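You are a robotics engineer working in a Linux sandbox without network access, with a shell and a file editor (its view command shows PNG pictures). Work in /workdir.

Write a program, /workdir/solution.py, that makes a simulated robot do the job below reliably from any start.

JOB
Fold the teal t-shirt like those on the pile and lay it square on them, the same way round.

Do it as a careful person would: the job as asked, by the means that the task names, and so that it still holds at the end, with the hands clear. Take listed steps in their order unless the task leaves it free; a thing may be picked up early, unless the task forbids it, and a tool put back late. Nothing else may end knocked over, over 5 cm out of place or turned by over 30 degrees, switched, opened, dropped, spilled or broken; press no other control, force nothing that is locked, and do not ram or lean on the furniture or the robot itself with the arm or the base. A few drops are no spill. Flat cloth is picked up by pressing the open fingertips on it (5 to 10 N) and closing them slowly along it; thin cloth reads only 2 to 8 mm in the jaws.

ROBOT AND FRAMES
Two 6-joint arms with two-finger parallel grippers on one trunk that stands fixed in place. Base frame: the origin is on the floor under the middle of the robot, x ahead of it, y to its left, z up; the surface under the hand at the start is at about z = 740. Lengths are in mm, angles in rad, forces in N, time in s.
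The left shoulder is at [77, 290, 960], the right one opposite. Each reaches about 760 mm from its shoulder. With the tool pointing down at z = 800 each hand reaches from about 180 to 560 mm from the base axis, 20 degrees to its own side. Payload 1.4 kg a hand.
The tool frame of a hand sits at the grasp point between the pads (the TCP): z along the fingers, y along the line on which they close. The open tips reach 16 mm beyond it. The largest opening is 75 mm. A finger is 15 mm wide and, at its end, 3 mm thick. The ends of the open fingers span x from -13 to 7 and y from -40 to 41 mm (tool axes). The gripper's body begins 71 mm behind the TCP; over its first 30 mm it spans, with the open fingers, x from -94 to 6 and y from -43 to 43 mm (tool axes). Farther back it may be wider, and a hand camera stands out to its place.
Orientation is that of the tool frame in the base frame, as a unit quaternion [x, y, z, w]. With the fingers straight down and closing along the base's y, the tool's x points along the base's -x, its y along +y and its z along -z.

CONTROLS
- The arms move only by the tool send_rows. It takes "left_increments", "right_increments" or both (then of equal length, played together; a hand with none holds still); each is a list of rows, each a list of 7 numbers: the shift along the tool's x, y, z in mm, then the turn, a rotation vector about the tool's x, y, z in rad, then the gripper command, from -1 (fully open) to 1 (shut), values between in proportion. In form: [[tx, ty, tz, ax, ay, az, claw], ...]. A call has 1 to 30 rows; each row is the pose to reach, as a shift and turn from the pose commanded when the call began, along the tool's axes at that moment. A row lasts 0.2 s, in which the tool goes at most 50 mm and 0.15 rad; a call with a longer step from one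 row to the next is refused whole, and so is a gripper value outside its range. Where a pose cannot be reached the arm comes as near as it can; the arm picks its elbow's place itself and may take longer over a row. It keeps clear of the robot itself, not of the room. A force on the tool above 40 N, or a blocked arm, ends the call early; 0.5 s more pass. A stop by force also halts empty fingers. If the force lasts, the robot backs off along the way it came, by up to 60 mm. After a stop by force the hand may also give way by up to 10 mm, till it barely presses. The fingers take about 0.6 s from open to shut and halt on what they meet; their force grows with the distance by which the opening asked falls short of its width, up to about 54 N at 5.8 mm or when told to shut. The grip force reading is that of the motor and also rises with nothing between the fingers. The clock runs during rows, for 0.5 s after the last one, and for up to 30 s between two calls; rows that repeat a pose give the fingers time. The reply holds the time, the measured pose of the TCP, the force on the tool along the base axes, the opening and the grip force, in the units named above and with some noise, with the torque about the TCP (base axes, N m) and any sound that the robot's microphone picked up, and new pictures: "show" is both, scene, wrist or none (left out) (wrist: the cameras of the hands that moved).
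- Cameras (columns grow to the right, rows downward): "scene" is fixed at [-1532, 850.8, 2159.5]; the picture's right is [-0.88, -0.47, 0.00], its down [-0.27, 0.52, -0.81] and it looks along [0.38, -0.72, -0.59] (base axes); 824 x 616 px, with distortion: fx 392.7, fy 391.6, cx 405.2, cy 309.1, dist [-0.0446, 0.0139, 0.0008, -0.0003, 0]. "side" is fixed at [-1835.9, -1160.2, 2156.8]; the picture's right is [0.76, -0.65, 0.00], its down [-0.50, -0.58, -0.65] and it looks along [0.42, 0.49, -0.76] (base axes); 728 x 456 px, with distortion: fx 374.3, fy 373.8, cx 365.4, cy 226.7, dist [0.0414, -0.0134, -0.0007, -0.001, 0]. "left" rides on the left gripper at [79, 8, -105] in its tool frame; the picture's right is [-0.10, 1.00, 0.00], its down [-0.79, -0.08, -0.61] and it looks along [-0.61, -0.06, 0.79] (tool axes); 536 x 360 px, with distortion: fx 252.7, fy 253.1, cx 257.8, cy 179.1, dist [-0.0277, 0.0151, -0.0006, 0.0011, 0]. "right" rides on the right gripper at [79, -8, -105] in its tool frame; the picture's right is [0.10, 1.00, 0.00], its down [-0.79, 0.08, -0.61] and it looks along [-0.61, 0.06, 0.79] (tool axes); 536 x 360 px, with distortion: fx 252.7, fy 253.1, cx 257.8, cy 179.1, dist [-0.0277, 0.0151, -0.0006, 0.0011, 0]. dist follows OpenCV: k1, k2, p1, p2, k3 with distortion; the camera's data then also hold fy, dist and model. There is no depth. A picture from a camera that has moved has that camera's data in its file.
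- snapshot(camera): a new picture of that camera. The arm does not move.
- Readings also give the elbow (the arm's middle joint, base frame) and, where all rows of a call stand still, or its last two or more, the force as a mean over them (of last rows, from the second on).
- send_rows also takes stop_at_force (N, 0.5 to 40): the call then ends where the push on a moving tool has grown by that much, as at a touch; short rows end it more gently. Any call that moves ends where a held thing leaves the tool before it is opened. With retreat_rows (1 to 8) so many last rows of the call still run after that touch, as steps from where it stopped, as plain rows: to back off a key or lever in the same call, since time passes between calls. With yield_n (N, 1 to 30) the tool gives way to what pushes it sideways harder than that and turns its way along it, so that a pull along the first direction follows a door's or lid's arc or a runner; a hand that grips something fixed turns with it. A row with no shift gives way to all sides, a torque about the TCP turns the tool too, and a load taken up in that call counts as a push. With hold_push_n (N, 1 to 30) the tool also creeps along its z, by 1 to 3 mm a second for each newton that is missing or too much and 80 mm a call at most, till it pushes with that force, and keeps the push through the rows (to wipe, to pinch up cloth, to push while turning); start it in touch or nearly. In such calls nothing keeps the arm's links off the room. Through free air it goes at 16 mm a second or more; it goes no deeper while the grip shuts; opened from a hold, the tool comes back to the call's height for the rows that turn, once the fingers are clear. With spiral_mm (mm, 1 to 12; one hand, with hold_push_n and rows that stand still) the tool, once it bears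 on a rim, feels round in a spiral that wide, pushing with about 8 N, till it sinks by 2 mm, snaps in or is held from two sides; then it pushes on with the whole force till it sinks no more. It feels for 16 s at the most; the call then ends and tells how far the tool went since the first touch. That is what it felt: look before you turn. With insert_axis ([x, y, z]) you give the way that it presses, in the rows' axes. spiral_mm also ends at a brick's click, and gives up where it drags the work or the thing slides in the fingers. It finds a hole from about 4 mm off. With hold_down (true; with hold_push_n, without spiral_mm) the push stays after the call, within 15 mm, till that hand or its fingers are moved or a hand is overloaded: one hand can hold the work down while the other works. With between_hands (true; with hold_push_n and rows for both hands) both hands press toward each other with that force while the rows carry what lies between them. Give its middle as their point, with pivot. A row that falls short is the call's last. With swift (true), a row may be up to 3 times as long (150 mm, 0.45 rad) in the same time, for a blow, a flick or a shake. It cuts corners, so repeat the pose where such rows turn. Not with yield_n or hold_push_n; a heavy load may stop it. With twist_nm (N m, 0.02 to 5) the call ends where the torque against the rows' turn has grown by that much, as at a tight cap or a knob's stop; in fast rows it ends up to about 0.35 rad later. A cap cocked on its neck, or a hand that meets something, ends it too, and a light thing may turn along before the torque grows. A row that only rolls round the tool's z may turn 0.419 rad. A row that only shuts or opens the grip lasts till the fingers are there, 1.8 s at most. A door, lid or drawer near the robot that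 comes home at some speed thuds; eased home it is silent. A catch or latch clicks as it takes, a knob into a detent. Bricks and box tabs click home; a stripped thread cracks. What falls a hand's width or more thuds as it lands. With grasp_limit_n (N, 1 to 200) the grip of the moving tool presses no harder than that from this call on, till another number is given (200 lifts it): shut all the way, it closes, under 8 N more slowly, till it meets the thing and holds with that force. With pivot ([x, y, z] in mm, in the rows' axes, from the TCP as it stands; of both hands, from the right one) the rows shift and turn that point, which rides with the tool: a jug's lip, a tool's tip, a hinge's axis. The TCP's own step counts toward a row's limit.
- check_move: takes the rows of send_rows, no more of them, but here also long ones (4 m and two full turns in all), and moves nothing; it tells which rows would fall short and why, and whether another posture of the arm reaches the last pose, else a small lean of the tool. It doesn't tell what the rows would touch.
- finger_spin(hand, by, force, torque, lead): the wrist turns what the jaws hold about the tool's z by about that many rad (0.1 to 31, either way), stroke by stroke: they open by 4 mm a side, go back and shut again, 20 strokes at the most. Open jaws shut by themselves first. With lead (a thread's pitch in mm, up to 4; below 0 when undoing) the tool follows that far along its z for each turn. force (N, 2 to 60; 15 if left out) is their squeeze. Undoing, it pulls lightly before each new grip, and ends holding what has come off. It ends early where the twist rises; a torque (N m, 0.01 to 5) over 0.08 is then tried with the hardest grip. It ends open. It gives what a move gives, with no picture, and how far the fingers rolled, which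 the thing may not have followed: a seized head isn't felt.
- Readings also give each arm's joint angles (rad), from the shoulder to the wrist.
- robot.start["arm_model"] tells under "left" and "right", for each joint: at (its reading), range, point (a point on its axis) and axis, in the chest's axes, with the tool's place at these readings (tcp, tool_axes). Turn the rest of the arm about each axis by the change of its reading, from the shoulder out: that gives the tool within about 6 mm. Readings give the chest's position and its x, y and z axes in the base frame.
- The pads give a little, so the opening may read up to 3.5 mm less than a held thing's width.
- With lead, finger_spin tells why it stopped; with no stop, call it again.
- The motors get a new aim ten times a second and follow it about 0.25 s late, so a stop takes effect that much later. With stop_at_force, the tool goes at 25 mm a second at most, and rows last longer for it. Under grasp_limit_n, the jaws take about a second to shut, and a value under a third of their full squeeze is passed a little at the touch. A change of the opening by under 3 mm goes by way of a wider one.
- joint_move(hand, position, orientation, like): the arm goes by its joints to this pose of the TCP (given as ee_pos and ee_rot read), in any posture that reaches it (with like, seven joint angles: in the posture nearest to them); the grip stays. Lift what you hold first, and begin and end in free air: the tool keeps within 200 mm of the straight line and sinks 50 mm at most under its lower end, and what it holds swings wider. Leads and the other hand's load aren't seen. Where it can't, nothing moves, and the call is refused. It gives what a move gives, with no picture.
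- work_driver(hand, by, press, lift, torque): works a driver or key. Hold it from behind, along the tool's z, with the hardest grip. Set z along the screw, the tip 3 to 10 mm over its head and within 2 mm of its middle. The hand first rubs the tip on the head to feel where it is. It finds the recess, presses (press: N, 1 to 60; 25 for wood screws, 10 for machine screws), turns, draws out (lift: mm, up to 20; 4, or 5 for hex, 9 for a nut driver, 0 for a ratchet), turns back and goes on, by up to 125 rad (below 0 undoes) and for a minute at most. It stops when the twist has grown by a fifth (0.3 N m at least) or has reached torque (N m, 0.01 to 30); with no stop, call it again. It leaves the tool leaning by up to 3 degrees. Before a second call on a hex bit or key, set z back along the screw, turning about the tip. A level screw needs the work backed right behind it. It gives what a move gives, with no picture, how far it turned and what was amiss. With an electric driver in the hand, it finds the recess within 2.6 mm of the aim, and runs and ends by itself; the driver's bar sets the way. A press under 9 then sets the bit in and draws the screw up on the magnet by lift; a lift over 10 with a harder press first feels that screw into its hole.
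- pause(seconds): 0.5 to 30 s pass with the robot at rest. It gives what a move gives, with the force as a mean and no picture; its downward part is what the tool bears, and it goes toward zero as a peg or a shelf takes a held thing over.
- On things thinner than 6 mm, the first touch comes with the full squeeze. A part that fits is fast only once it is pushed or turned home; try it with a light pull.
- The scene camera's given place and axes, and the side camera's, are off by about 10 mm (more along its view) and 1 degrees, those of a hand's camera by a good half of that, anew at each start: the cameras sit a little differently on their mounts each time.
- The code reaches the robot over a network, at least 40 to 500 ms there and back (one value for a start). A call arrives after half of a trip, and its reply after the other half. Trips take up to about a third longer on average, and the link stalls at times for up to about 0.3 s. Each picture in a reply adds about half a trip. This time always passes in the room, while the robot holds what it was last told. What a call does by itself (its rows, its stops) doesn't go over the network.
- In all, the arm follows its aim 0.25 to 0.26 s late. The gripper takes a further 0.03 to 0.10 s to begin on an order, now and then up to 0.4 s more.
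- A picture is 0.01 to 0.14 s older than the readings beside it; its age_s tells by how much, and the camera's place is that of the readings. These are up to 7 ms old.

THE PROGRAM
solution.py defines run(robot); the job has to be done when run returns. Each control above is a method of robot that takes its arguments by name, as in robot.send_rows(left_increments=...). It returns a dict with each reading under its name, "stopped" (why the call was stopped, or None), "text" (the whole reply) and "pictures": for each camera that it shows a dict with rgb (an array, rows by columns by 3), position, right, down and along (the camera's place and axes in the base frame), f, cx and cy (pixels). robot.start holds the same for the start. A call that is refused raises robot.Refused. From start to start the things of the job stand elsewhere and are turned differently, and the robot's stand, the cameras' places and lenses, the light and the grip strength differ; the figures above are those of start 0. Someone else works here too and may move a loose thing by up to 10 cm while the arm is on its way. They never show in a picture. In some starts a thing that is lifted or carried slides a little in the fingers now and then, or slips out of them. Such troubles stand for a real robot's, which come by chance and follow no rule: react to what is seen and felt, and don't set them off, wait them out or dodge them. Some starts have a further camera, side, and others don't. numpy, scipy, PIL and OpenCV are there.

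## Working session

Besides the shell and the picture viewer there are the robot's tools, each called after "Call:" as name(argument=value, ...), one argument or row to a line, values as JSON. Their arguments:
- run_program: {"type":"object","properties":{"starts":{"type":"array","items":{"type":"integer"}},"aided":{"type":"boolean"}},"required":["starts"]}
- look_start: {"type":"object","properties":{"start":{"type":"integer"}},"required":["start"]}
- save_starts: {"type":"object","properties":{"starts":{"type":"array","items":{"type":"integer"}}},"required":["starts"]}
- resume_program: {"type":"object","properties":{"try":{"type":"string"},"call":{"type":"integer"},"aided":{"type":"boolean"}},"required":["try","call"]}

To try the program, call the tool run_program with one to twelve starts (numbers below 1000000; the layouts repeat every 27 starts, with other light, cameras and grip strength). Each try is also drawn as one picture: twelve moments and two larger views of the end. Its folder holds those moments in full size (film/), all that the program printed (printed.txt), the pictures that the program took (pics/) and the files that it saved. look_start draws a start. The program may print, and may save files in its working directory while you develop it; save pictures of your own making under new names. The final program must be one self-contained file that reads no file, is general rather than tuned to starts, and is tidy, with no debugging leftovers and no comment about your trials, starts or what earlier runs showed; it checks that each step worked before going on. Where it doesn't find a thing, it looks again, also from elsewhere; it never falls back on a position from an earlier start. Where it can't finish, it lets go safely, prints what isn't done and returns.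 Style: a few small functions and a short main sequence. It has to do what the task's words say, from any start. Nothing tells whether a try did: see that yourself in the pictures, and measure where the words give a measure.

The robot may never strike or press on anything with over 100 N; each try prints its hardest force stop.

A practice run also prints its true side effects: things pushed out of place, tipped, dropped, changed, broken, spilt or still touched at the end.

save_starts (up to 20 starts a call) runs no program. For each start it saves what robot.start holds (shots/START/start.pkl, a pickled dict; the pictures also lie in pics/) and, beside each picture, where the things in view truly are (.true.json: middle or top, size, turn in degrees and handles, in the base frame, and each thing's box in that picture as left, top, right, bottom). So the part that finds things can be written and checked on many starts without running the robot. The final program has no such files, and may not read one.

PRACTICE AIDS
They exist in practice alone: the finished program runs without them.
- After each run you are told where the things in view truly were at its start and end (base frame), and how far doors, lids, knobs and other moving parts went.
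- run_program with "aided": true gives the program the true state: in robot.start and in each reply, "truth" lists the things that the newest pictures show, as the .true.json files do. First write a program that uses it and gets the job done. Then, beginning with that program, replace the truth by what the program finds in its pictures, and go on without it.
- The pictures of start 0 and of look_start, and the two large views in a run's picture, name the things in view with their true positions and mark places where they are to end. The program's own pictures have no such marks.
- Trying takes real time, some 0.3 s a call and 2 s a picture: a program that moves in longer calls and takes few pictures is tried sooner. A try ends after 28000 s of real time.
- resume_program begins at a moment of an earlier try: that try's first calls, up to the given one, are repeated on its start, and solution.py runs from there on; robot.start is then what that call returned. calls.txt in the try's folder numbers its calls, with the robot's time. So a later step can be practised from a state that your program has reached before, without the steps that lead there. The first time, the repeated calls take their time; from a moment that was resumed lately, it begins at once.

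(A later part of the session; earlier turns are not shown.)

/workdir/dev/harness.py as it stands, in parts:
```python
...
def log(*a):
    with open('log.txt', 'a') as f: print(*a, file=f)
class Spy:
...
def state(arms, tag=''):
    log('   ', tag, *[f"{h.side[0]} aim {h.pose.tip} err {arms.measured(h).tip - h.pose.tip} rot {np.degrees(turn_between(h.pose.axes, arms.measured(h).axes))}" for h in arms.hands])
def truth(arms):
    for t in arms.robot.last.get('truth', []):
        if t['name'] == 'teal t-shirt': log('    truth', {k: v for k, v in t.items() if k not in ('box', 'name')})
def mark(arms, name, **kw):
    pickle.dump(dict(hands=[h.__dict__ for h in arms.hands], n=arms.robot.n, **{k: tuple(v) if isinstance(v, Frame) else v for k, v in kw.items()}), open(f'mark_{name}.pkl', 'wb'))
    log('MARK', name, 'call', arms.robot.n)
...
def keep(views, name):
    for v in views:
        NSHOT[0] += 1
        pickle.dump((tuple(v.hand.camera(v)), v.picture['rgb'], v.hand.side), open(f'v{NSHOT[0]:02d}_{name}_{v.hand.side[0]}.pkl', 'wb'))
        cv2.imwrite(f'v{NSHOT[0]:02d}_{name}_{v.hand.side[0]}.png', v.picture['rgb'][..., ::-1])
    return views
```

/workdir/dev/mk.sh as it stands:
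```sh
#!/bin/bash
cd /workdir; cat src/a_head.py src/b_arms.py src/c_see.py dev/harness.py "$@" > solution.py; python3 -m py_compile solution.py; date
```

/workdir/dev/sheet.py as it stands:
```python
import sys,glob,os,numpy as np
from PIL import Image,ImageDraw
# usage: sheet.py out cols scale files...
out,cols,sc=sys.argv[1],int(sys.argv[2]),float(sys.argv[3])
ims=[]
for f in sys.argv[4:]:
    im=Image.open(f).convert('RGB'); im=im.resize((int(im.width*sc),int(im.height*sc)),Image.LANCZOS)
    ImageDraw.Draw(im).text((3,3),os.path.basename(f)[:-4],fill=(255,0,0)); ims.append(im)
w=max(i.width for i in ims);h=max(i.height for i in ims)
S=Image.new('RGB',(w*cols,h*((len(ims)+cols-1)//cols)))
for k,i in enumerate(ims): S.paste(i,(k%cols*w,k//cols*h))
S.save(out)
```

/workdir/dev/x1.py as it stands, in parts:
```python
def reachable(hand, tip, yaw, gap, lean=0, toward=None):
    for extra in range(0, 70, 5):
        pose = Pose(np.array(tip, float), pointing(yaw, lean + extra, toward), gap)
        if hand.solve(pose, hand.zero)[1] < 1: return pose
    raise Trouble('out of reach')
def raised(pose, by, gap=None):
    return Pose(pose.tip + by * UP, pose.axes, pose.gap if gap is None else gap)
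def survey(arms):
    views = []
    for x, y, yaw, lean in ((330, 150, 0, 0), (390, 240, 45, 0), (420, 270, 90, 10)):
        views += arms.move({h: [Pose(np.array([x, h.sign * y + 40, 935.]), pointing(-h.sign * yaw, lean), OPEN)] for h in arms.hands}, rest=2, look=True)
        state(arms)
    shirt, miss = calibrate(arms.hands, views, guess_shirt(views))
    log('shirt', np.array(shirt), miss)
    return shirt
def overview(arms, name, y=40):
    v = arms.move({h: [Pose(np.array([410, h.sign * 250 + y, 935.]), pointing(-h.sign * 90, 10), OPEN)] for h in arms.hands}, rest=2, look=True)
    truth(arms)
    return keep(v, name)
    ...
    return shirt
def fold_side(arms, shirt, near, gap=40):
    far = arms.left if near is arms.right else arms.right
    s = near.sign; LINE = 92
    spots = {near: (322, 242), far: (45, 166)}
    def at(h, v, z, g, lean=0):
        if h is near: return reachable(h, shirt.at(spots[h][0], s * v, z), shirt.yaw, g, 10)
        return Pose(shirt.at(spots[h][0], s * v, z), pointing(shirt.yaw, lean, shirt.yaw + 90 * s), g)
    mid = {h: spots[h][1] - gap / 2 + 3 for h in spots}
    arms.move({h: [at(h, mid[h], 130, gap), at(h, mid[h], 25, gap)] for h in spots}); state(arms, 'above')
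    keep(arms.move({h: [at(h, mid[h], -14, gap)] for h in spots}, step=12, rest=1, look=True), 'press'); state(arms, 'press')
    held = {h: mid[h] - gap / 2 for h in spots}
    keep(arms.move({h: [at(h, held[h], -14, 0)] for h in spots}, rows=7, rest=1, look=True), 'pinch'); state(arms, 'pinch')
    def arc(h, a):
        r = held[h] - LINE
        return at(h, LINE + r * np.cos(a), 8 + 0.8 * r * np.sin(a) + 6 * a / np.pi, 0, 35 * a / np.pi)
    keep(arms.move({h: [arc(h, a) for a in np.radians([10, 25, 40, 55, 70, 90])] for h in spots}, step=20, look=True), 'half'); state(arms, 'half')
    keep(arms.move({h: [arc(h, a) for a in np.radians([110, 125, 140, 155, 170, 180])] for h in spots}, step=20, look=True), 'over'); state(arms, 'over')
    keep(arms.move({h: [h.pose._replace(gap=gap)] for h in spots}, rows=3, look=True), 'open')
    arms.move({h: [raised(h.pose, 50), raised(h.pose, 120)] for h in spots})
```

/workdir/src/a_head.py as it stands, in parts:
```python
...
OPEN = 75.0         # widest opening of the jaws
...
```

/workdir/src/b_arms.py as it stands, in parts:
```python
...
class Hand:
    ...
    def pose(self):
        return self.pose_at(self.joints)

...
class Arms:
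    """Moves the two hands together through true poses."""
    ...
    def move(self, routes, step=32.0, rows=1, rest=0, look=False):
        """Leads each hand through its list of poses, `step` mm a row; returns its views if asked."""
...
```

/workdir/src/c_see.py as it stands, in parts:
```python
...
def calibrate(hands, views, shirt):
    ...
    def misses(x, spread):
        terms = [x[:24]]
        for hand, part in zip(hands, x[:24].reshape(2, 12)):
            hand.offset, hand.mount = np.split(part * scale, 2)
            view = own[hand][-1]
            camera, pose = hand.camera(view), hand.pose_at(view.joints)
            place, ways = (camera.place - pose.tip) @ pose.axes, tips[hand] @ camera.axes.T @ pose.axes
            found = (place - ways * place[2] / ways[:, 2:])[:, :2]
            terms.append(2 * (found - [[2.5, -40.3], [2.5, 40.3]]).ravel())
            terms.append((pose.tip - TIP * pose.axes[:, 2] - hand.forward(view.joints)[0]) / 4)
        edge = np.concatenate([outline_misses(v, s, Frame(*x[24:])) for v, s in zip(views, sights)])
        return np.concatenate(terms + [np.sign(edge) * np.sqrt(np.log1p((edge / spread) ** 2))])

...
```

View /workdir/dev/s.png

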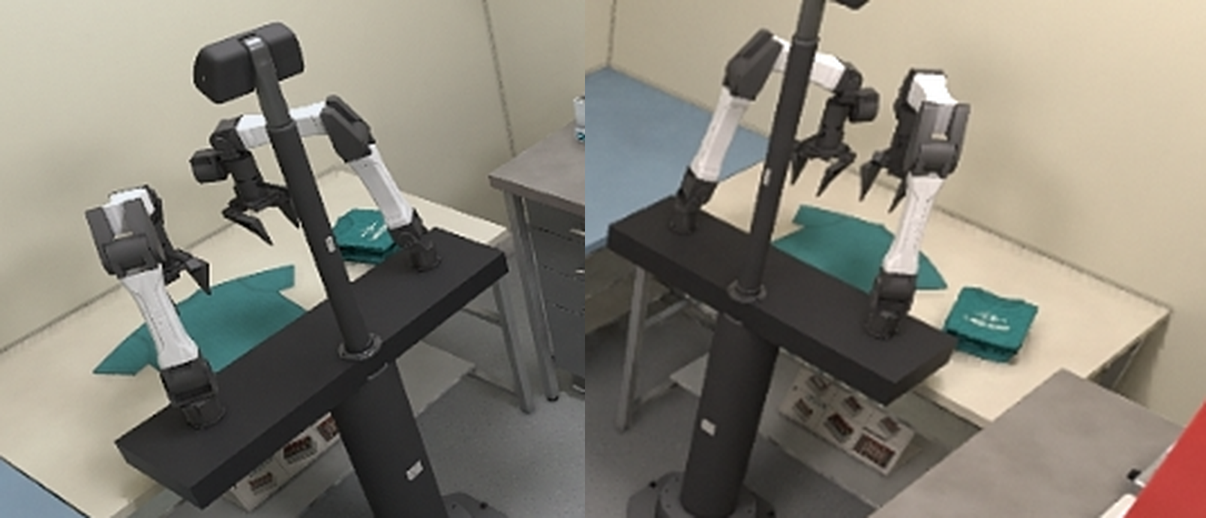

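```bash
cd /workdir; cat >> dev/harness.py <<'E'
def which(robot):
    """development only: tells the practice starts of one layout apart"""
    import glob
    key = int(robot.start['pictures']['left']['rgb'][::7, ::7].astype(int).sum()); best = []
    for f in glob.glob('/workdir/shots/*/start.pkl'):
        a = pickle.load(open(f, 'rb'))['pictures']['left']['rgb']
        best.append((np.abs(a.astype(int) - robot.start['pictures']['left']['rgb']).mean(), int(f.split('/')[-2])))
    log('start is', min(best)); return min(best)[1]
E
python3 - <<'E'
s=open('dev/x1.py').read()
s=s[:s.index('def fold_side')]
s+='''
def fold_side(arms, shirt, near, gaps=(35, 35), across=False):
    far = arms.left if near is arms.right else arms.right
    s = near.sign; LINE = 92
    uh = max(35, 35 + 245 - shirt.at(35, s * 157)[0])
    spots = {near: (315, 229), far: (uh, 157)}; gap = {near: gaps[0], far: gaps[1]}
    def at(h, v, z, g, lean=0):
        p = shirt.at(spots[h][0], s * v, z)
        if h is near:
            if across: return reachable(h, p, shirt.yaw, g, 5)
            if lean == 0:
                try: return reachable(h, p, shirt.yaw - s * 65, g, 5)
                except Trouble: pass
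            return reachable(h, p, shirt.yaw - s * 65, g, 5)
        return reachable(h, p, shirt.yaw + s * 90, g, 20 + lean)
    mid = {h: spots[h][1] for h in spots}; held = dict(mid)
    if across: mid[near] = 238 + 3 - gap[near] / 2; held[near] = 241 - gap[near]
    arms.move({h: [at(h, mid[h], 130, gap[h]), at(h, mid[h], 25, gap[h])] for h in spots}); state(arms, 'above')
    keep(arms.move({h: [at(h, mid[h], -14, gap[h])] for h in spots}, step=12, rest=1, look=True), 'press'); state(arms, 'press')
    keep(arms.move({h: [at(h, held[h], -14, 0)] for h in spots}, rows=6, rest=1, look=True), 'pinch'); state(arms, 'pinch')
    def arc(h, a):
        r = held[h] - LINE
        return at(h, LINE + r * np.cos(a), 8 + 0.8 * r * np.sin(a) + 6 * a / np.pi, 0, 25 * a / np.pi)
    keep(arms.move({h: [arc(h, a) for a in np.radians([10, 25, 40, 55, 70, 90])] for h in spots}, step=25, look=True), 'half'); state(arms, 'half')
    keep(arms.move({h: [arc(h, a) for a in np.radians([110, 125, 140, 155, 170, 180])] for h in spots}, step=25, look=True), 'over'); state(arms, 'over')
    keep(arms.move({h: [h.pose._replace(gap=gap[h])] for h in spots}, rows=3, look=True), 'open')
    arms.move({h: [raised(h.pose, 50), reachable(h, h.pose.tip + [-20, h.sign * 60, 120], np.degrees(np.arctan2(-h.pose.axes[0, 1], h.pose.axes[1, 1])), OPEN, 10)] for h in spots})
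'''
open('dev/x1.py','w').write(s)
E
cat > dev/m1.py <<'E'
def run(robot):
    k = which(robot)
    arms = Arms(Spy(robot))
    shirt = survey(arms); truth(arms)
    mark(arms, 'seen', shirt=shirt)
    kw = {0: dict(), 27: dict(gaps=(35, 50), across=True), 54: dict(gaps=(22, 22))}[k]
    fold_side(arms, shirt, arms.right, **kw)
    overview(arms, 'fold1', 70)
    mark(arms, 'fold1', shirt=shirt)
    fold_side(arms, shirt, arms.left, **kw)
    overview(arms, 'fold2', 70)
    mark(arms, 'fold2', shirt=shirt)
E
sed -i 's|hand.forward(view.joints)\[0\]) / 4)|hand.forward(view.joints)[0]) / 8)|' src/c_see.py
dev/mk.sh dev/x1.py dev/m1.py
```

```text
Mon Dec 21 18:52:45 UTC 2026
```

Call:
save_starts(
  starts=[27,54,81,108],
)

```text
shots/27: start.pkl, pics/000_scene.true.json, pics/000_right.true.json, pics/000_left.true.json, pics/000_side.true.json
shots/54: start.pkl, pics/000_scene.true.json, pics/000_right.true.json, pics/000_left.true.json, pics/000_side.true.json
shots/81: start.pkl, pics/000_scene.true.json, pics/000_right.true.json, pics/000_left.true.json, pics/000_side.true.json
shots/108: start.pkl, pics/000_scene.true.json, pics/000_right.true.json, pics/000_left.true.json, pics/000_side.true.json
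```

Call:
run_program(
  starts=[0,27,54],
  aided=true,
)

```text
start 0: the program crashed; ended at 52 s after 12 calls; force stops 0; side effects: none; picture: runs/010_start0/film.png
truly, at the start (base frame, mm): teal t-shirt middle [437.0, 44.0, 742.0]; folded teal t-shirt middle [410.0, -393.0, 792.0], turned -72.0 degrees; folded teal t-shirt middle [421.0, -392.0, 771.0], turned -71.0 degrees; folded teal t-shirt middle [413.0, -387.0, 750.0], turned -73.0 degrees
truly, at the end (base frame, mm): teal t-shirt middle [434.0, 77.0, 746.0]
Traceback (most recent call last):
  File "solution.py", line 486, in run
    fold_side(arms, shirt, arms.left, **kw)
    ~~~~~~~~~^^^^^^^^^^^^^^^^^^^^^^^^^^^^^^
  File "solution.py", line 467, in fold_side
    arms.move({h: [at(h, mid[h], 130, gap[h]), at(h, mid[h], 25, gap[h])] for h in spots}); state(arms, 'above')
    ~~~~~~~~~^^^^^^^^^^^^^^^^^^^^^^^^^^^^^^^^^^^^^^^^^^^^^^^^^^^^^^^^^^^^^^^^^^^^^^^^^^^^^
  File "solution.py", line 205, in move
    self.send({hand: path[first:first + 30] for hand, path in paths.items()},
    ~~~~~~~~~^^^^^^^^^^^^^^^^^^^^^^^^^^^^^^^^^^^^^^^^^^^^^^^^^^^^^^^^^^^^^^^^
  File "solution.py", line 221, in send
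    raise Trouble(self.reply["stopped"] or "a hand could not get where it had to")
<run_path>.Trouble: a hand could not get where it had to

start 27: the program crashed; ended at 55 s after 12 calls; force stops 0; side effects: none; picture: runs/010_start27/film.png
truly, at the start (base frame, mm): teal t-shirt middle [437.0, 44.0, 742.0]; folded teal t-shirt middle [410.0, -393.0, 792.0], turned -72.0 degrees; folded teal t-shirt middle [421.0, -392.0, 771.0], turned -71.0 degrees; folded teal t-shirt middle [413.0, -387.0, 750.0], turned -73.0 degrees
truly, at the end (base frame, mm): teal t-shirt middle [431.0, 70.0, 746.0]
Traceback (most recent call last):
  File "solution.py", line 486, in run
    fold_side(arms, shirt, arms.left, **kw)
    ~~~~~~~~~^^^^^^^^^^^^^^^^^^^^^^^^^^^^^^
  File "solution.py", line 467, in fold_side
    arms.move({h: [at(h, mid[h], 130, gap[h]), at(h, mid[h], 25, gap[h])] for h in spots}); state(arms, 'above')
    ~~~~~~~~~^^^^^^^^^^^^^^^^^^^^^^^^^^^^^^^^^^^^^^^^^^^^^^^^^^^^^^^^^^^^^^^^^^^^^^^^^^^^^
  File "solution.py", line 205, in move
    self.send({hand: path[first:first + 30] for hand, path in paths.items()},
    ~~~~~~~~~^^^^^^^^^^^^^^^^^^^^^^^^^^^^^^^^^^^^^^^^^^^^^^^^^^^^^^^^^^^^^^^^
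  File "solution.py", line 221, in send
    raise Trouble(self.reply["stopped"] or "a hand could not get where it had to")
<run_path>.Trouble: a hand could not get where it had to

start 54: the program crashed; ended at 27 s after 6 calls; force stops 0; side effects: lw tee is still touched; picture: runs/010_start54/film.png
truly, at the start (base frame, mm): teal t-shirt middle [437.0, 44.0, 742.0]; folded teal t-shirt middle [410.0, -393.0, 792.0], turned -72.0 degrees; folded teal t-shirt middle [421.0, -392.0, 771.0], turned -71.0 degrees; folded teal t-shirt middle [413.0, -387.0, 750.0], turned -73.0 degrees
truly, at the end (base frame, mm): teal t-shirt middle [437.0, 37.0, 742.0]; folded teal t-shirt middle [413.0, -387.0, 750.0], turned -73.0 degrees; folded teal t-shirt middle [421.0, -392.0, 771.0], turned -71.0 degrees; folded teal t-shirt middle [410.0, -393.0, 792.0], turned -72.0 degrees; reactor leaflet middle [625.0, -304.0, 543.0], turned -90.0 degrees
Traceback (most recent call last):
  File "solution.py", line 483, in run
    fold_side(arms, shirt, arms.right, **kw)
    ~~~~~~~~~^^^^^^^^^^^^^^^^^^^^^^^^^^^^^^^
  File "solution.py", line 469, in fold_side
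    keep(arms.move({h: [at(h, held[h], -14, 0)] for h in spots}, rows=6, rest=1, look=True), 'pinch'); state(arms, 'pinch')
         ~~~~~~~~~^^^^^^^^^^^^^^^^^^^^^^^^^^^^^^^^^^^^^^^^^^^^^^^^^^^^^^^^^^^^^^^^^^^^^^^^^
  File "solution.py", line 205, in move
    self.send({hand: path[first:first + 30] for hand, path in paths.items()},
    ~~~~~~~~~^^^^^^^^^^^^^^^^^^^^^^^^^^^^^^^^^^^^^^^^^^^^^^^^^^^^^^^^^^^^^^^^
  File "solution.py", line 221, in send
    raise Trouble(self.reply["stopped"] or "a hand could not get where it had to")
<run_path>.Trouble: stopped in row 4 (left hand): the held thing left the tool; the commanded pose is now the measured one
```

```bash
cd /workdir; for s in 0 27 54; do echo == $s; tail -n +7 runs/010_start$s/log.txt | cut -c1-260; done; python3 dev/top.py "runs/010_start0/v1[12]*.pkl" "runs/010_start27/v1[12]*.pkl"; python3 dev/sheet.py dev/s.png 4 0.75 runs/010_start0/v0[3-9]*.png runs/010_start0/v10*.png runs/010_start27/v0[3-9]*.png runs/010_start27/v10*.png
```

```text
== 0
     l aim [420. 310. 935.] err [-1.5 -1.   0.9] rot [-0.   0.4 -0.2] r aim [ 420. -230.  935.] err [-2.3 -0.7 -4. ] rot [-0.3  1.1 -0. ]
shirt [191.7  72.4  -7.3] 0.747342362196781
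    truth {'centre': [437.0, 44.0, 742.0], 'corners': [[523.0, -219.0, 743.0], [579.0, 282.0, 743.0], [225.0, 235.0, 742.0], [189.0, -96.0, 742.0]], 'top_z': 749.0}
MARK seen call 3
[4] send_rows t=19.9 real 10 l:[248.2, -89.2, 777.2] F[-0.5, -0.3, 0.8] w34.9 r:[485.8, -198.8, 780.4] F[-1.3, -1.3, 0.8] w35.1
    above l aim [244.7 -92.6 765. ] err [-6.1  7.5 -4.4] rot [ 1.7  0.6 -0.3] r aim [ 475.2 -194.6  765. ] err [-6.6 -2.7 -1.7] rot [-0.3  1.3 -0.4]
[5] send_rows t=21.6 real 15 l:[250.6, -94.3, 758.1] F[-2.9, 3.3, 12.0] w34.9 r:[490.6, -197.1, 758.1] F[0.3, 0.2, 7.4] w35.1
    press l aim [244.7 -92.6 726. ] err [-3.6  2.3 16.3] rot [0.6 0.1 0.1] r aim [ 475.2 -194.6  726. ] err [-2.1 -1.3 14.9] rot [-0.5  0.3 -0.2]
[6] send_rows t=29.9 real 98 l:[257.1, -105.1, 758.8] F[0.1, 1.5, 10.5] w2.3 r:[494.4, -198.4, 758.3] F[0.0, 0.1, 11.4] w3.2
    pinch l aim [244.7 -92.6 726. ] err [ 3.1 -9.3 16.6] rot [-1.9 -1.4  0.5] r aim [ 475.2 -194.6  726. ] err [ 2.8 -2.2 15.4] rot [-1.1 -0.9 -0.2]
[7] send_rows t=33.4 real 54 l:[265.5, -26.1, 817.5] F[1.6, -2.4, 0.1] w2.3 r:[504.8, -58.1, 881.0] F[-3.1, -1.6, -1.2] w2.9
    half l aim [252.9 -28.2 803. ] err [ 1.8  2.2 -2.1] rot [ 0.8 -0.4  0.6] r aim [492.5 -58.7 860.6] err [-0.6  1.4  2.3] rot [ 0.  -0.6  0.3]
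[8] send_rows t=36.8 real 51 l:[274.4, 41.9, 768.2] F[0.4, -0.2, 2.4] w2.3 r:[518.1, 69.3, 772.1] F[-1.5, -1.2, 1.7] w2.9
    over l aim [261.1  36.3 754. ] err [-0.7  1.5 -0.3] rot [ 0.6 -0.1 -0.1] r aim [509.8  77.2 754. ] err [-2.  -5.5  0.7] rot [-1.   0.4 -0.3]
[9] send_rows t=43.1 real 72 l:[273.9, 41.2, 767.2] F[0.0, -0.1, 2.0] w34.7 r:[520.3, 71.4, 770.5] F[-0.8, 0.4, 1.8] w34.8
[10] send_rows t=45.8 real 22 l:[253.6, 84.7, 892.4] F[-1.5, 1.3, -0.7] w74.4 r:[500.6, 14.6, 884.3] F[4.4, 2.5, 1.0] w74.7
[11] send_rows t=48.6 real 4 l:[420.0, 323.7, 951.4] F[-2.6, -1.1, -2.0] w74.4 r:[425.0, -182.2, 950.8] F[3.1, 1.5, 1.1] w74.7
    truth {'centre': [434.0, 77.0, 746.0], 'corners': [[623.0, -54.0, 751.0], [571.0, 263.0, 742.0], [220.0, 215.0, 742.0], [203.0, 3.0, 753.0]], 'top_z': 771.0}
MARK fold1 call 11
[12] send_rows t=51.9 real 2 l:[524.1, 273.3, 896.1] F[-3.8, 1.7, -1.1] w40.6 r:[285.0, 157.6, 903.7] F[-1.9, -4.3, -1.4] w40.8 right hand out of reach, approached as far as the arm can: row 12 (row 12: the arm would meet the other arm; short by 17.0 mm and 0.
== 27
     l aim [420. 310. 935.] err [-1.1  0.7  1.4] rot [-0.  -0.1  0.1] r aim [ 420. -230.  935.] err [-2.5 -1.4 -3.8] rot [-0.3  0.8 -0.1]
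shirt [190.   74.1  -8.2] 0.8442770263385888
    truth {'centre': [437.0, 44.0, 742.0], 'corners': [[523.0, -219.0, 743.0], [579.0, 282.0, 743.0], [225.0, 235.0, 742.0], [189.0, -96.0, 742.0]], 'top_z': 749.0}
MARK seen call 3
[4] send_rows t=20.8 real 11 l:[252.8, -86.9, 780.3] F[1.4, -0.6, -0.1] w50.0 r:[484.6, -193.0, 777.5] F[-0.7, -0.7, -0.1] w35.3
    above l aim [244.6 -92.5 765. ] err [-2.5  7.9 -2. ] rot [ 1.6  0.4 -0.1] r aim [ 469.6 -192.3  765. ] err [-6.2  0.1 -1.9] rot [-0.2  1.3 -0.1]
[5] send_rows t=22.6 real 21 l:[255.4, -92.3, 758.4] F[-2.0, 3.6, 10.2] w50.0 r:[489.5, -192.3, 757.3] F[0.2, 1.3, 9.3] w35.3
    press l aim [244.6 -92.5 726. ] err [ 0.5  2.1 16. ] rot [ 0.3 -0.2  0.4] r aim [ 469.6 -192.3  726. ] err [-0.9  0.9 17.2] rot [ 0.2  0.2 -0.2]
[6] send_rows t=25.2 real 47 l:[259.5, -98.9, 758.8] F[-0.7, 3.4, 11.7] w3.0 r:[492.1, -180.4, 757.6] F[-4.5, -2.8, 7.5] w2.5
    pinch l aim [244.6 -92.5 726. ] err [ 4.  -5.2 15.7] rot [-1.2 -1.2  0.3] r aim [ 472.1 -175.   726. ] err [-0.6 -4.9 17.7] rot [-0.5  0.6 -0.2]
[7] send_rows t=28.7 real 35 l:[265.9, -21.3, 817.4] F[1.1, -1.3, -0.6] w3.0 r:[509.7, -55.7, 858.6] F[-4.1, -1.6, -0.4] w2.5
    half l aim [253.9 -28.1 803. ] err [ 0.4  5.3 -3. ] rot [ 1.1 -0.1  0.6] r aim [488.5 -62.2 842.2] err [6.7 5.5 2.1] rot [ 1.1 -1.8  0.3]
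[8] send_rows t=32.2 real 36 l:[276.0, 44.1, 768.0] F[-0.5, -0.7, 2.1] w3.0 r:[512.3, 52.2, 769.5] F[-0.3, -0.3, 1.2] w2.5
    over l aim [263.2  36.2 754. ] err [-1.5  1.7 -1. ] rot [0.5 0.1 0.1] r aim [504.7  50.6 754. ] err [-1.2 -0.3  1.2] rot [ 0.1  0.3 -0.1]
[9] send_rows t=43.8 real 139 l:[276.0, 43.7, 767.3] F[-0.1, -0.5, 1.9] w49.9 r:[517.2, 54.9, 769.1] F[-0.3, 0.9, 0.8] w34.4
[10] send_rows t=46.6 real 20 l:[256.1, 86.3, 893.9] F[-1.5, 1.2, -0.5] w75.0 r:[490.5, -10.7, 884.6] F[4.4, 2.8, 1.2] w75.0
[11] send_rows t=51.1 real 5 l:[418.4, 328.1, 951.8] F[-2.6, -0.2, -0.9] w75.0 r:[428.7, -181.1, 949.6] F[2.4, 1.1, 1.0] w75.0
    truth {'centre': [431.0, 70.0, 746.0], 'corners': [[623.0, -56.0, 747.0], [572.0, 262.0, 742.0], [219.0, 221.0, 742.0], [201.0, 12.0, 745.0]], 'top_z': 771.0}
MARK fold1 call 11
[12] send_rows t=54.8 real 3 l:[517.1, 270.6, 899.5] F[-4.3, 0.0, -1.5] w41.1 r:[288.9, 158.0, 900.6] F[-2.0, -4.4, -0.3] w54.1 left hand out of reach, approached as far as the arm can: row 12 (row 12: the arm would meet the other arm; short by 5.0 mm and 0.05
== 54
     l aim [420. 310. 935.] err [-0.4  0.8  0.8] rot [ 0.1 -0.   0.2] r aim [ 420. -230.  935.] err [-2.1 -0.4 -5. ] rot [-0.4  1.  -0.1]
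shirt [191.8  71.1  -7.7] 0.9026536687343263
    truth {'centre': [437.0, 44.0, 742.0], 'corners': [[523.0, -219.0, 743.0], [579.0, 282.0, 743.0], [225.0, 235.0, 742.0], [189.0, -96.0, 742.0]], 'top_z': 749.0}
MARK seen call 3
[4] send_rows t=20.9 real 10 l:[252.5, -88.9, 779.6] F[0.2, 0.1, 1.0] w21.9 r:[484.5, -199.2, 780.2] F[-0.6, -1.2, 0.3] w22.0
    above l aim [244.6 -94.5 765. ] err [-3.9  6.6 -1.4] rot [ 1.4  0.6 -0.2] r aim [ 473.1 -198.2  765. ] err [-6.7 -2.2 -1.5] rot [-0.3  1.4  0. ]
[5] send_rows t=22.9 real 22 l:[256.4, -96.7, 758.5] F[-1.2, 3.2, 10.4] w21.9 r:[488.5, -198.1, 758.3] F[-1.3, 0.3, 7.8] w22.0
    press l aim [244.6 -94.5 726. ] err [ 0.2 -1.  16. ] rot [-0.1 -0.2  0.2] r aim [ 473.1 -198.2  726. ] err [-2.6 -1.  15.7] rot [-0.2  0.3 -0.4]
[6] send_rows t=26.0 real 42 l:[261.0, -103.5, 760.4] F[-0.8, 2.6, 5.9] w6.7 r:[493.2, -200.4, 760.4] F[-0.6, -0.3, 5.0] w8.0 stopped in row 4 (left hand): the held thing left the tool; the commanded pose is now the measured one
```

View /workdir/dev/t.png

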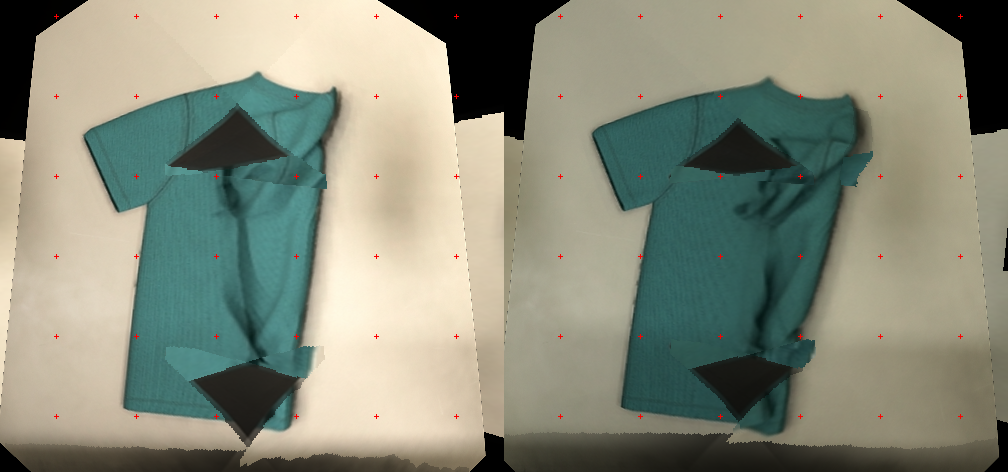

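View /workdir/dev/s.png

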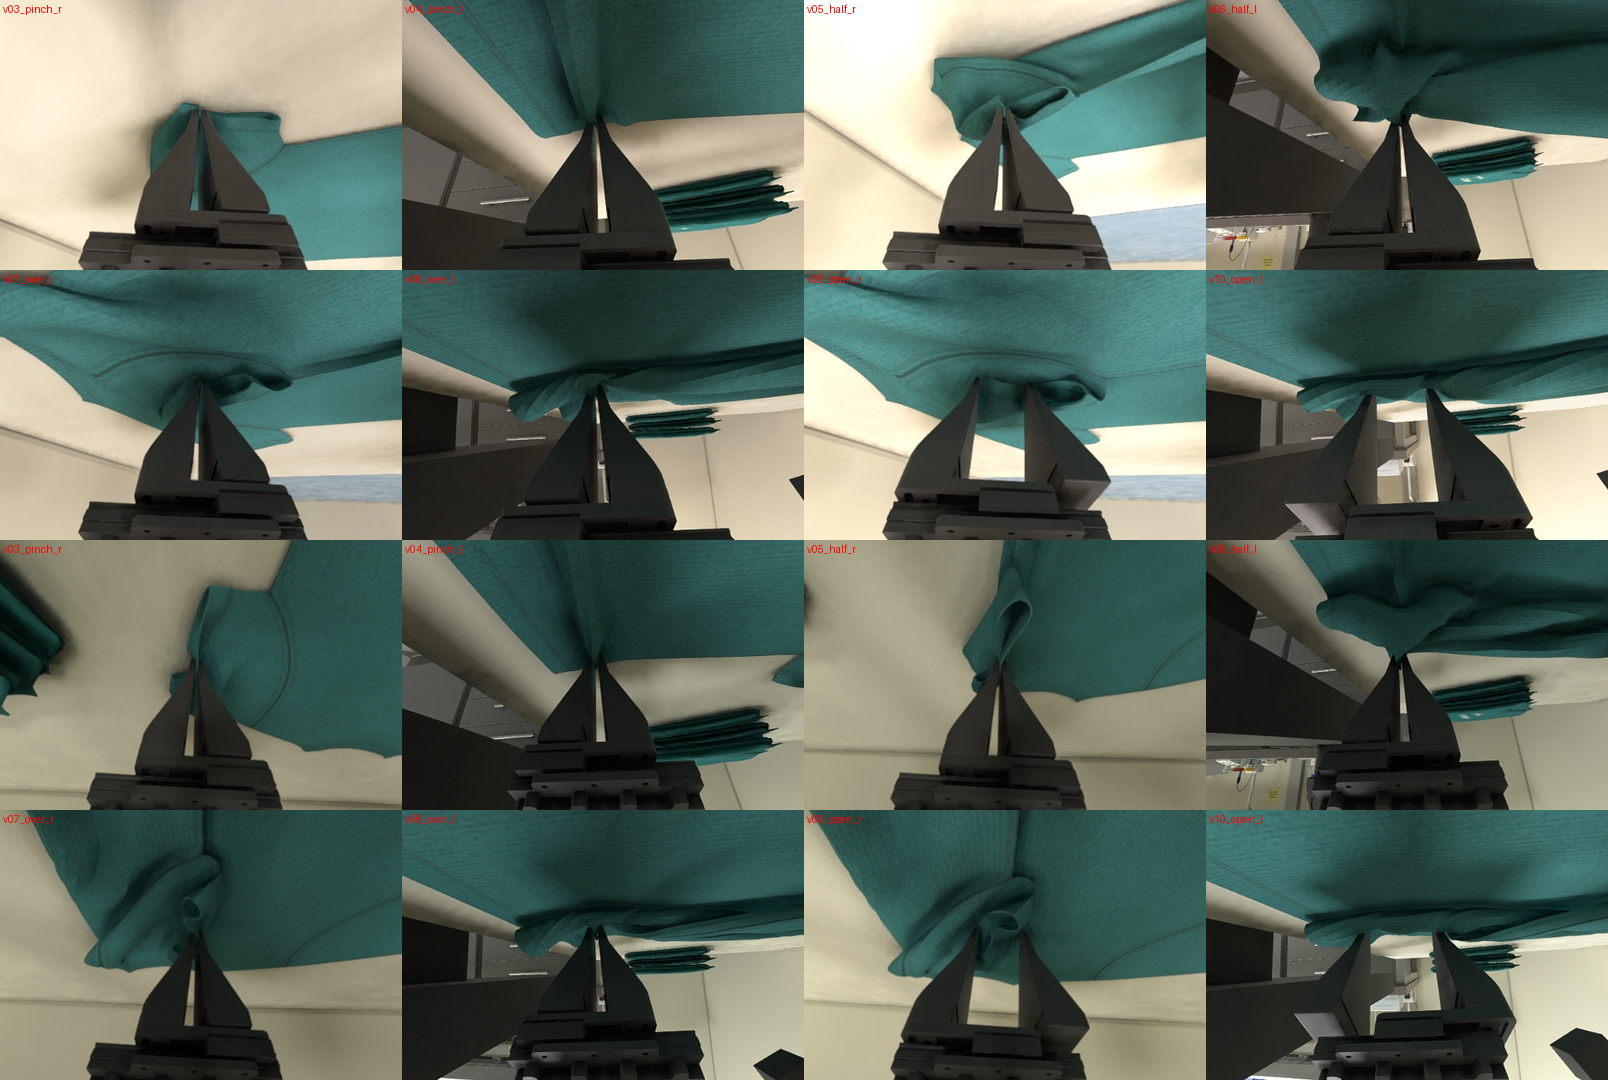

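```bash
cd /workdir; ls; ls src dev runs; cat src/a_head.py src/b_arms.py
```

```text
__pycache__
dev
pics
runs
shots
solution.py
src
start0
dev:
all0.png
all10.png
all20.png
base.py
cal.pkl
cal2.pkl
e1.py
e2.py
harness.py
kin.py
list.py
m1.py
m2.py
mk.sh
reach.py
reach2.py
s.png
sheet.py
t.png
t1.py
t2.py
t3.py
t4.py
t5.py
t6.py
t7.py
t8.py
top.py
vis.py
x1.py

runs:
003_start3
004_start0
005_start0
006_start0
006_start16
006_start21
006_start27
006_start3
006_start54
007_start0
007_start19
007_start24
008_start0
010_start0
010_start27
010_start54

src:
a_head.py
b_arms.py
c_see.py
"""Folds the teal t-shirt like those on the pile and lays it square on them."""
from collections import namedtuple

import cv2
import numpy as np
from scipy.ndimage import gaussian_filter1d, map_coordinates
from scipy.optimize import least_squares
from scipy.spatial.transform import Rotation

TABLE = 740.0       # height of the work top, mm
TIP = 16.0          # the fingertips lie this far beyond the TCP
OPEN = 75.0         # widest opening of the jaws
UP = np.array([0.0, 0.0, 1.0])

# Half outlines as (along, across) in mm: the flat shirt from its hem, a folded one from its middle.
SHIRT_HALF = [(0, 166.5), (262, 166), (246, 208), (346.5, 252.5), (377.5, 200), (404, 150),
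              (435, 70), (448, 52.5), (437, 30), (432, 0)]
FOLDED_HALF = [(-114.5, 94.5), (92, 94.5), (101, 70), (114.5, 52.5), (103, 30), (98, 0)]

Pose = namedtuple("Pose", "tip axes gap")       # fingertips' middle, tool axes, opening
Camera = namedtuple("Camera", "matrix dist axes place")
View = namedtuple("View", "hand joints picture")


class Trouble(Exception):
    """A step that did not work and cannot be mended."""


# ---------------------------------------------------------------- geometry

def turn(vector):
    """Rotation matrix of a rotation vector."""
    return cv2.Rodrigues(np.asarray(vector, float))[0]


def turn_between(a, b):
    """Rotation vector that takes the axes a to the axes b."""
    return Rotation.from_matrix(b @ a.T).as_rotvec()


def heading(degrees):
    return np.array([np.cos(np.radians(degrees)), np.sin(np.radians(degrees)), 0.0])


def pointing(yaw, lean=0.0, toward=None):
    """Tool axes: fingers down and turned by yaw, then with the tips leaning toward a heading."""
    tilt = np.radians(lean) * np.cross(heading(yaw if toward is None else toward), UP)
    return turn(tilt) @ turn(np.radians(yaw) * UP) @ np.diag([-1.0, 1.0, -1.0])


class Frame(namedtuple("Frame", "x y yaw")):
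    """Where a thing lies: its origin and the heading of its collar."""

    def at(self, along, across, height=0.0):
        origin = np.array([self.x, self.y, TABLE + height])
        return origin + along * heading(self.yaw) + across * heading(self.yaw + 90)

    def local(self, points):
        axes = np.array([heading(self.yaw)[:2], heading(self.yaw + 90)[:2]])
        return (np.asarray(points)[..., :2] - [self.x, self.y]) @ axes.T


def mirrored(half):
    half = np.array(half, float)
    return np.vstack([half, half[-2::-1] * [1, -1]])


def outside(points, outline):
    """Signed distance of points from an outline, positive outside it."""
    side = np.roll(outline, -1, 0) - outline
    offset = points[:, None] - outline
    share = np.clip((offset * side).sum(2) / (side * side).sum(1), 0, 1)
    distance = np.linalg.norm(offset - share[..., None] * side, axis=2).min(1)
    spans = (offset[..., 1] > 0) != (offset[..., 1] > side[:, 1])
    left = (side[:, 0] * offset[..., 1] - side[:, 1] * offset[..., 0]) * side[:, 1] > 0
    return np.where((spans & left).sum(1) % 2, -distance, distance)


SHIRT = mirrored(SHIRT_HALF)
FOLDED = mirrored(FOLDED_HALF)


# ---------------------------------------------------------------- arms

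class Hand:
    """One arm: its kinematics, its calibration and the pose that it was last given."""
    JOINTS = [0, 1, 3, 4, 5, 6]
    FRICTION_LAG = np.radians([0.35, 1.2, 1.0, 0.8, 0.7, 0.7])

    def __init__(self, start, side):
        model = start["arm_model"][side]
        chest, origin = np.array(start["chest axes"]).T, np.array(start["chest position"])
        self.side, self.sign = side, 1 if side == "left" else -1
        self.zero, self.range, points, axes = (
            np.array(model[key])[self.JOINTS] for key in ("at", "range", "point", "axis"))
        self.points, self.hinges = points @ chest.T + origin, axes @ chest.T
        self.tcp = chest @ model["tcp"] + origin
        self.tool = Rotation.from_matrix(chest @ np.array(model["tool_axes"]).T).as_matrix()
        self.offset = np.zeros(6)       # true joint angles less the read ones
        self.mount = np.zeros(6)        # turn and shift of the camera on its mount
        self.gap = OPEN
        self.restart(start)

    def restart(self, reply):
        """Takes the measured pose for the commanded one."""
        self.joints, self.lead = self.read_joints(reply), np.zeros(6)
        self.sent = self.forward(self.joints)[:2]

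    def read_joints(self, reply):
        return np.array(reply[self.side + "_joint angles"])[self.JOINTS]

    def forward(self, joints):
        """TCP, tool axes, and the joints' points and axes."""
        spin, shift, points, hinges = np.eye(3), np.zeros(3), [], []
        for point, hinge, angle in zip(self.points, self.hinges, joints - self.zero):
            points.append(spin @ point + shift)
            hinges.append(spin @ hinge)
            spin = spin @ turn(hinge * angle)
            shift = points[-1] - spin @ point
        return spin @ self.tcp + shift, spin @ self.tool, np.array(points), np.array(hinges)

    def pose_at(self, joints):
        tcp, axes = self.forward(joints + self.offset)[:2]
        return Pose(tcp + TIP * axes[:, 2], axes, self.gap)

    @property
    def pose(self):
        return self.pose_at(self.joints)

    def solve(self, pose, joints=None, margin=0.04):
        """The joint readings that truly give a pose, and by how much they miss it."""
        joints = self.joints if joints is None else joints
        low, high = self.range[:, 0] + margin, self.range[:, 1] - margin
        low[2] += 0.1
        high[2] -= 0.1
        for _ in range(40):
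            tcp, axes, points, hinges = self.forward(joints + self.offset)
            tip = tcp + TIP * axes[:, 2]
            miss = np.r_[pose.tip - tip, 100 * turn_between(axes, pose.axes)]
            slopes = np.vstack([np.cross(hinges, tip - points).T, 100 * hinges.T])
            for _ in range(2):
                step = np.linalg.solve(slopes.T @ slopes + 30 * np.eye(6), slopes.T @ miss)
                slopes[:, ((joints <= low) & (step < 0)) | ((joints >= high) & (step > 0))] = 0
            longest = np.abs(step).max()
            joints = np.clip(joints + step * min(1, 0.3 / (longest + 1e-9)), low, high)
            if longest < 3e-4:
                break
        return joints, np.linalg.norm(miss)

    def command(self, pose):
        """The pose to send for a true one: calibrated, and led so as to overcome friction."""
        joints = self.solve(pose)[0]
        self.lead = np.clip(self.lead + 4 * (joints - self.joints),
                            -self.FRICTION_LAG, self.FRICTION_LAG)
        self.joints, self.gap = joints, pose.gap
        return (*self.forward(joints + self.lead)[:2], pose.gap)

    def camera(self, view):
        """The camera of a view, where it truly was."""
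        picture = view.picture
        read_tcp, read_axes = self.forward(view.joints)[:2]
        tcp, axes = self.forward(view.joints + self.offset)[:2]
        looks = np.array([picture["right"], picture["down"], picture["along"]]).T
        place = read_axes.T @ (picture["position"] - read_tcp) + self.mount[3:]
        matrix = np.array([[picture["f"], 0, picture["cx"]],
                           [0, picture.get("fy", picture["f"]), picture["cy"]], [0, 0, 1]])
        return Camera(matrix, np.array(picture.get("dist", np.zeros(5)), float),
                      axes @ turn(self.mount[:3]) @ read_axes.T @ looks, tcp + axes @ place)


def between(a, b, share):
    return Pose(a[0] + share * (b[0] - a[0]), turn(share * turn_between(a[1], b[1])) @ a[1],
                a[2] + share * (b[2] - a[2]))


def rows_needed(a, b, step, spin):
    return int(np.ceil(max(np.linalg.norm(b[0] - a[0]) / step,
                           np.linalg.norm(turn_between(a[1], b[1])) / spin, 1e-6)))


class Arms:
    """Moves the two hands together through true poses."""

    def __init__(self, robot):
        self.robot, self.reply = robot, robot.start
        self.left, self.right = Hand(robot.start, "left"), Hand(robot.start, "right")
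        self.hands = (self.left, self.right)

    def move(self, routes, step=32.0, rows=1, rest=0, look=False):
        """Leads each hand through its list of poses, `step` mm a row; returns its views if asked."""
        last = {hand: hand.pose for hand in routes}
        sent = {hand: [(*hand.sent, hand.gap)] for hand in routes}
        for goals in zip(*routes.values()):
            goals = dict(zip(routes, goals))
            count = max(rows, *(rows_needed(last[h], goals[h], step, 0.11) for h in routes))
            for k in range(1, count + 1):
                aims = {h: h.command(between(last[h], goals[h], k / count)) for h in routes}
                parts = max(rows_needed(sent[h][-1], aims[h], 48, 0.145) for h in routes)
                for hand, path in sent.items():
                    path += [between(path[-1], aims[hand], (n + 1) / parts) for n in range(parts)]
            last = goals
        paths = {hand: path[1:] + path[-1:] * rest for hand, path in sent.items()}
        total = len(next(iter(paths.values())))
        for first in range(0, total, 30):
            self.send({hand: path[first:first + 30] for hand, path in paths.items()},
                      "wrist" if look and first + 30 >= total else "none")
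        return self.views(routes) if look else None

    def send(self, paths, show):
        rows = {}
        for hand, path in paths.items():
            tcp, axes = hand.sent
            rows[hand.side + "_increments"] = [
                [*(axes.T @ (p - tcp)).tolist(), *(axes.T @ turn_between(axes, r)).tolist(),
                 float(np.clip(1 - 2 * gap / OPEN, -1, 1))] for p, r, gap in path]
            hand.sent = path[-1][:2]
        self.reply = self.robot.send_rows(show=show, **rows)
        if self.reply["stopped"] or "out of reach" in self.reply["text"]:
            for hand in paths:
                hand.restart(self.reply)
            raise Trouble(self.reply["stopped"] or "a hand could not get where it had to")

    def views(self, hands):
        return [View(hand, hand.read_joints(self.reply), self.reply["pictures"][hand.side])
                for hand in hands]

    def snapshot(self, hand):
        self.reply = self.robot.snapshot(camera=hand.side)
        return self.views([hand])[0]

    def measured(self, hand):
        """The hand's true pose by the last readings."""
        pose = hand.pose_at(hand.read_joints(self.reply))
        return pose._replace(gap=self.reply[hand.side + "_gripper_width"])
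```

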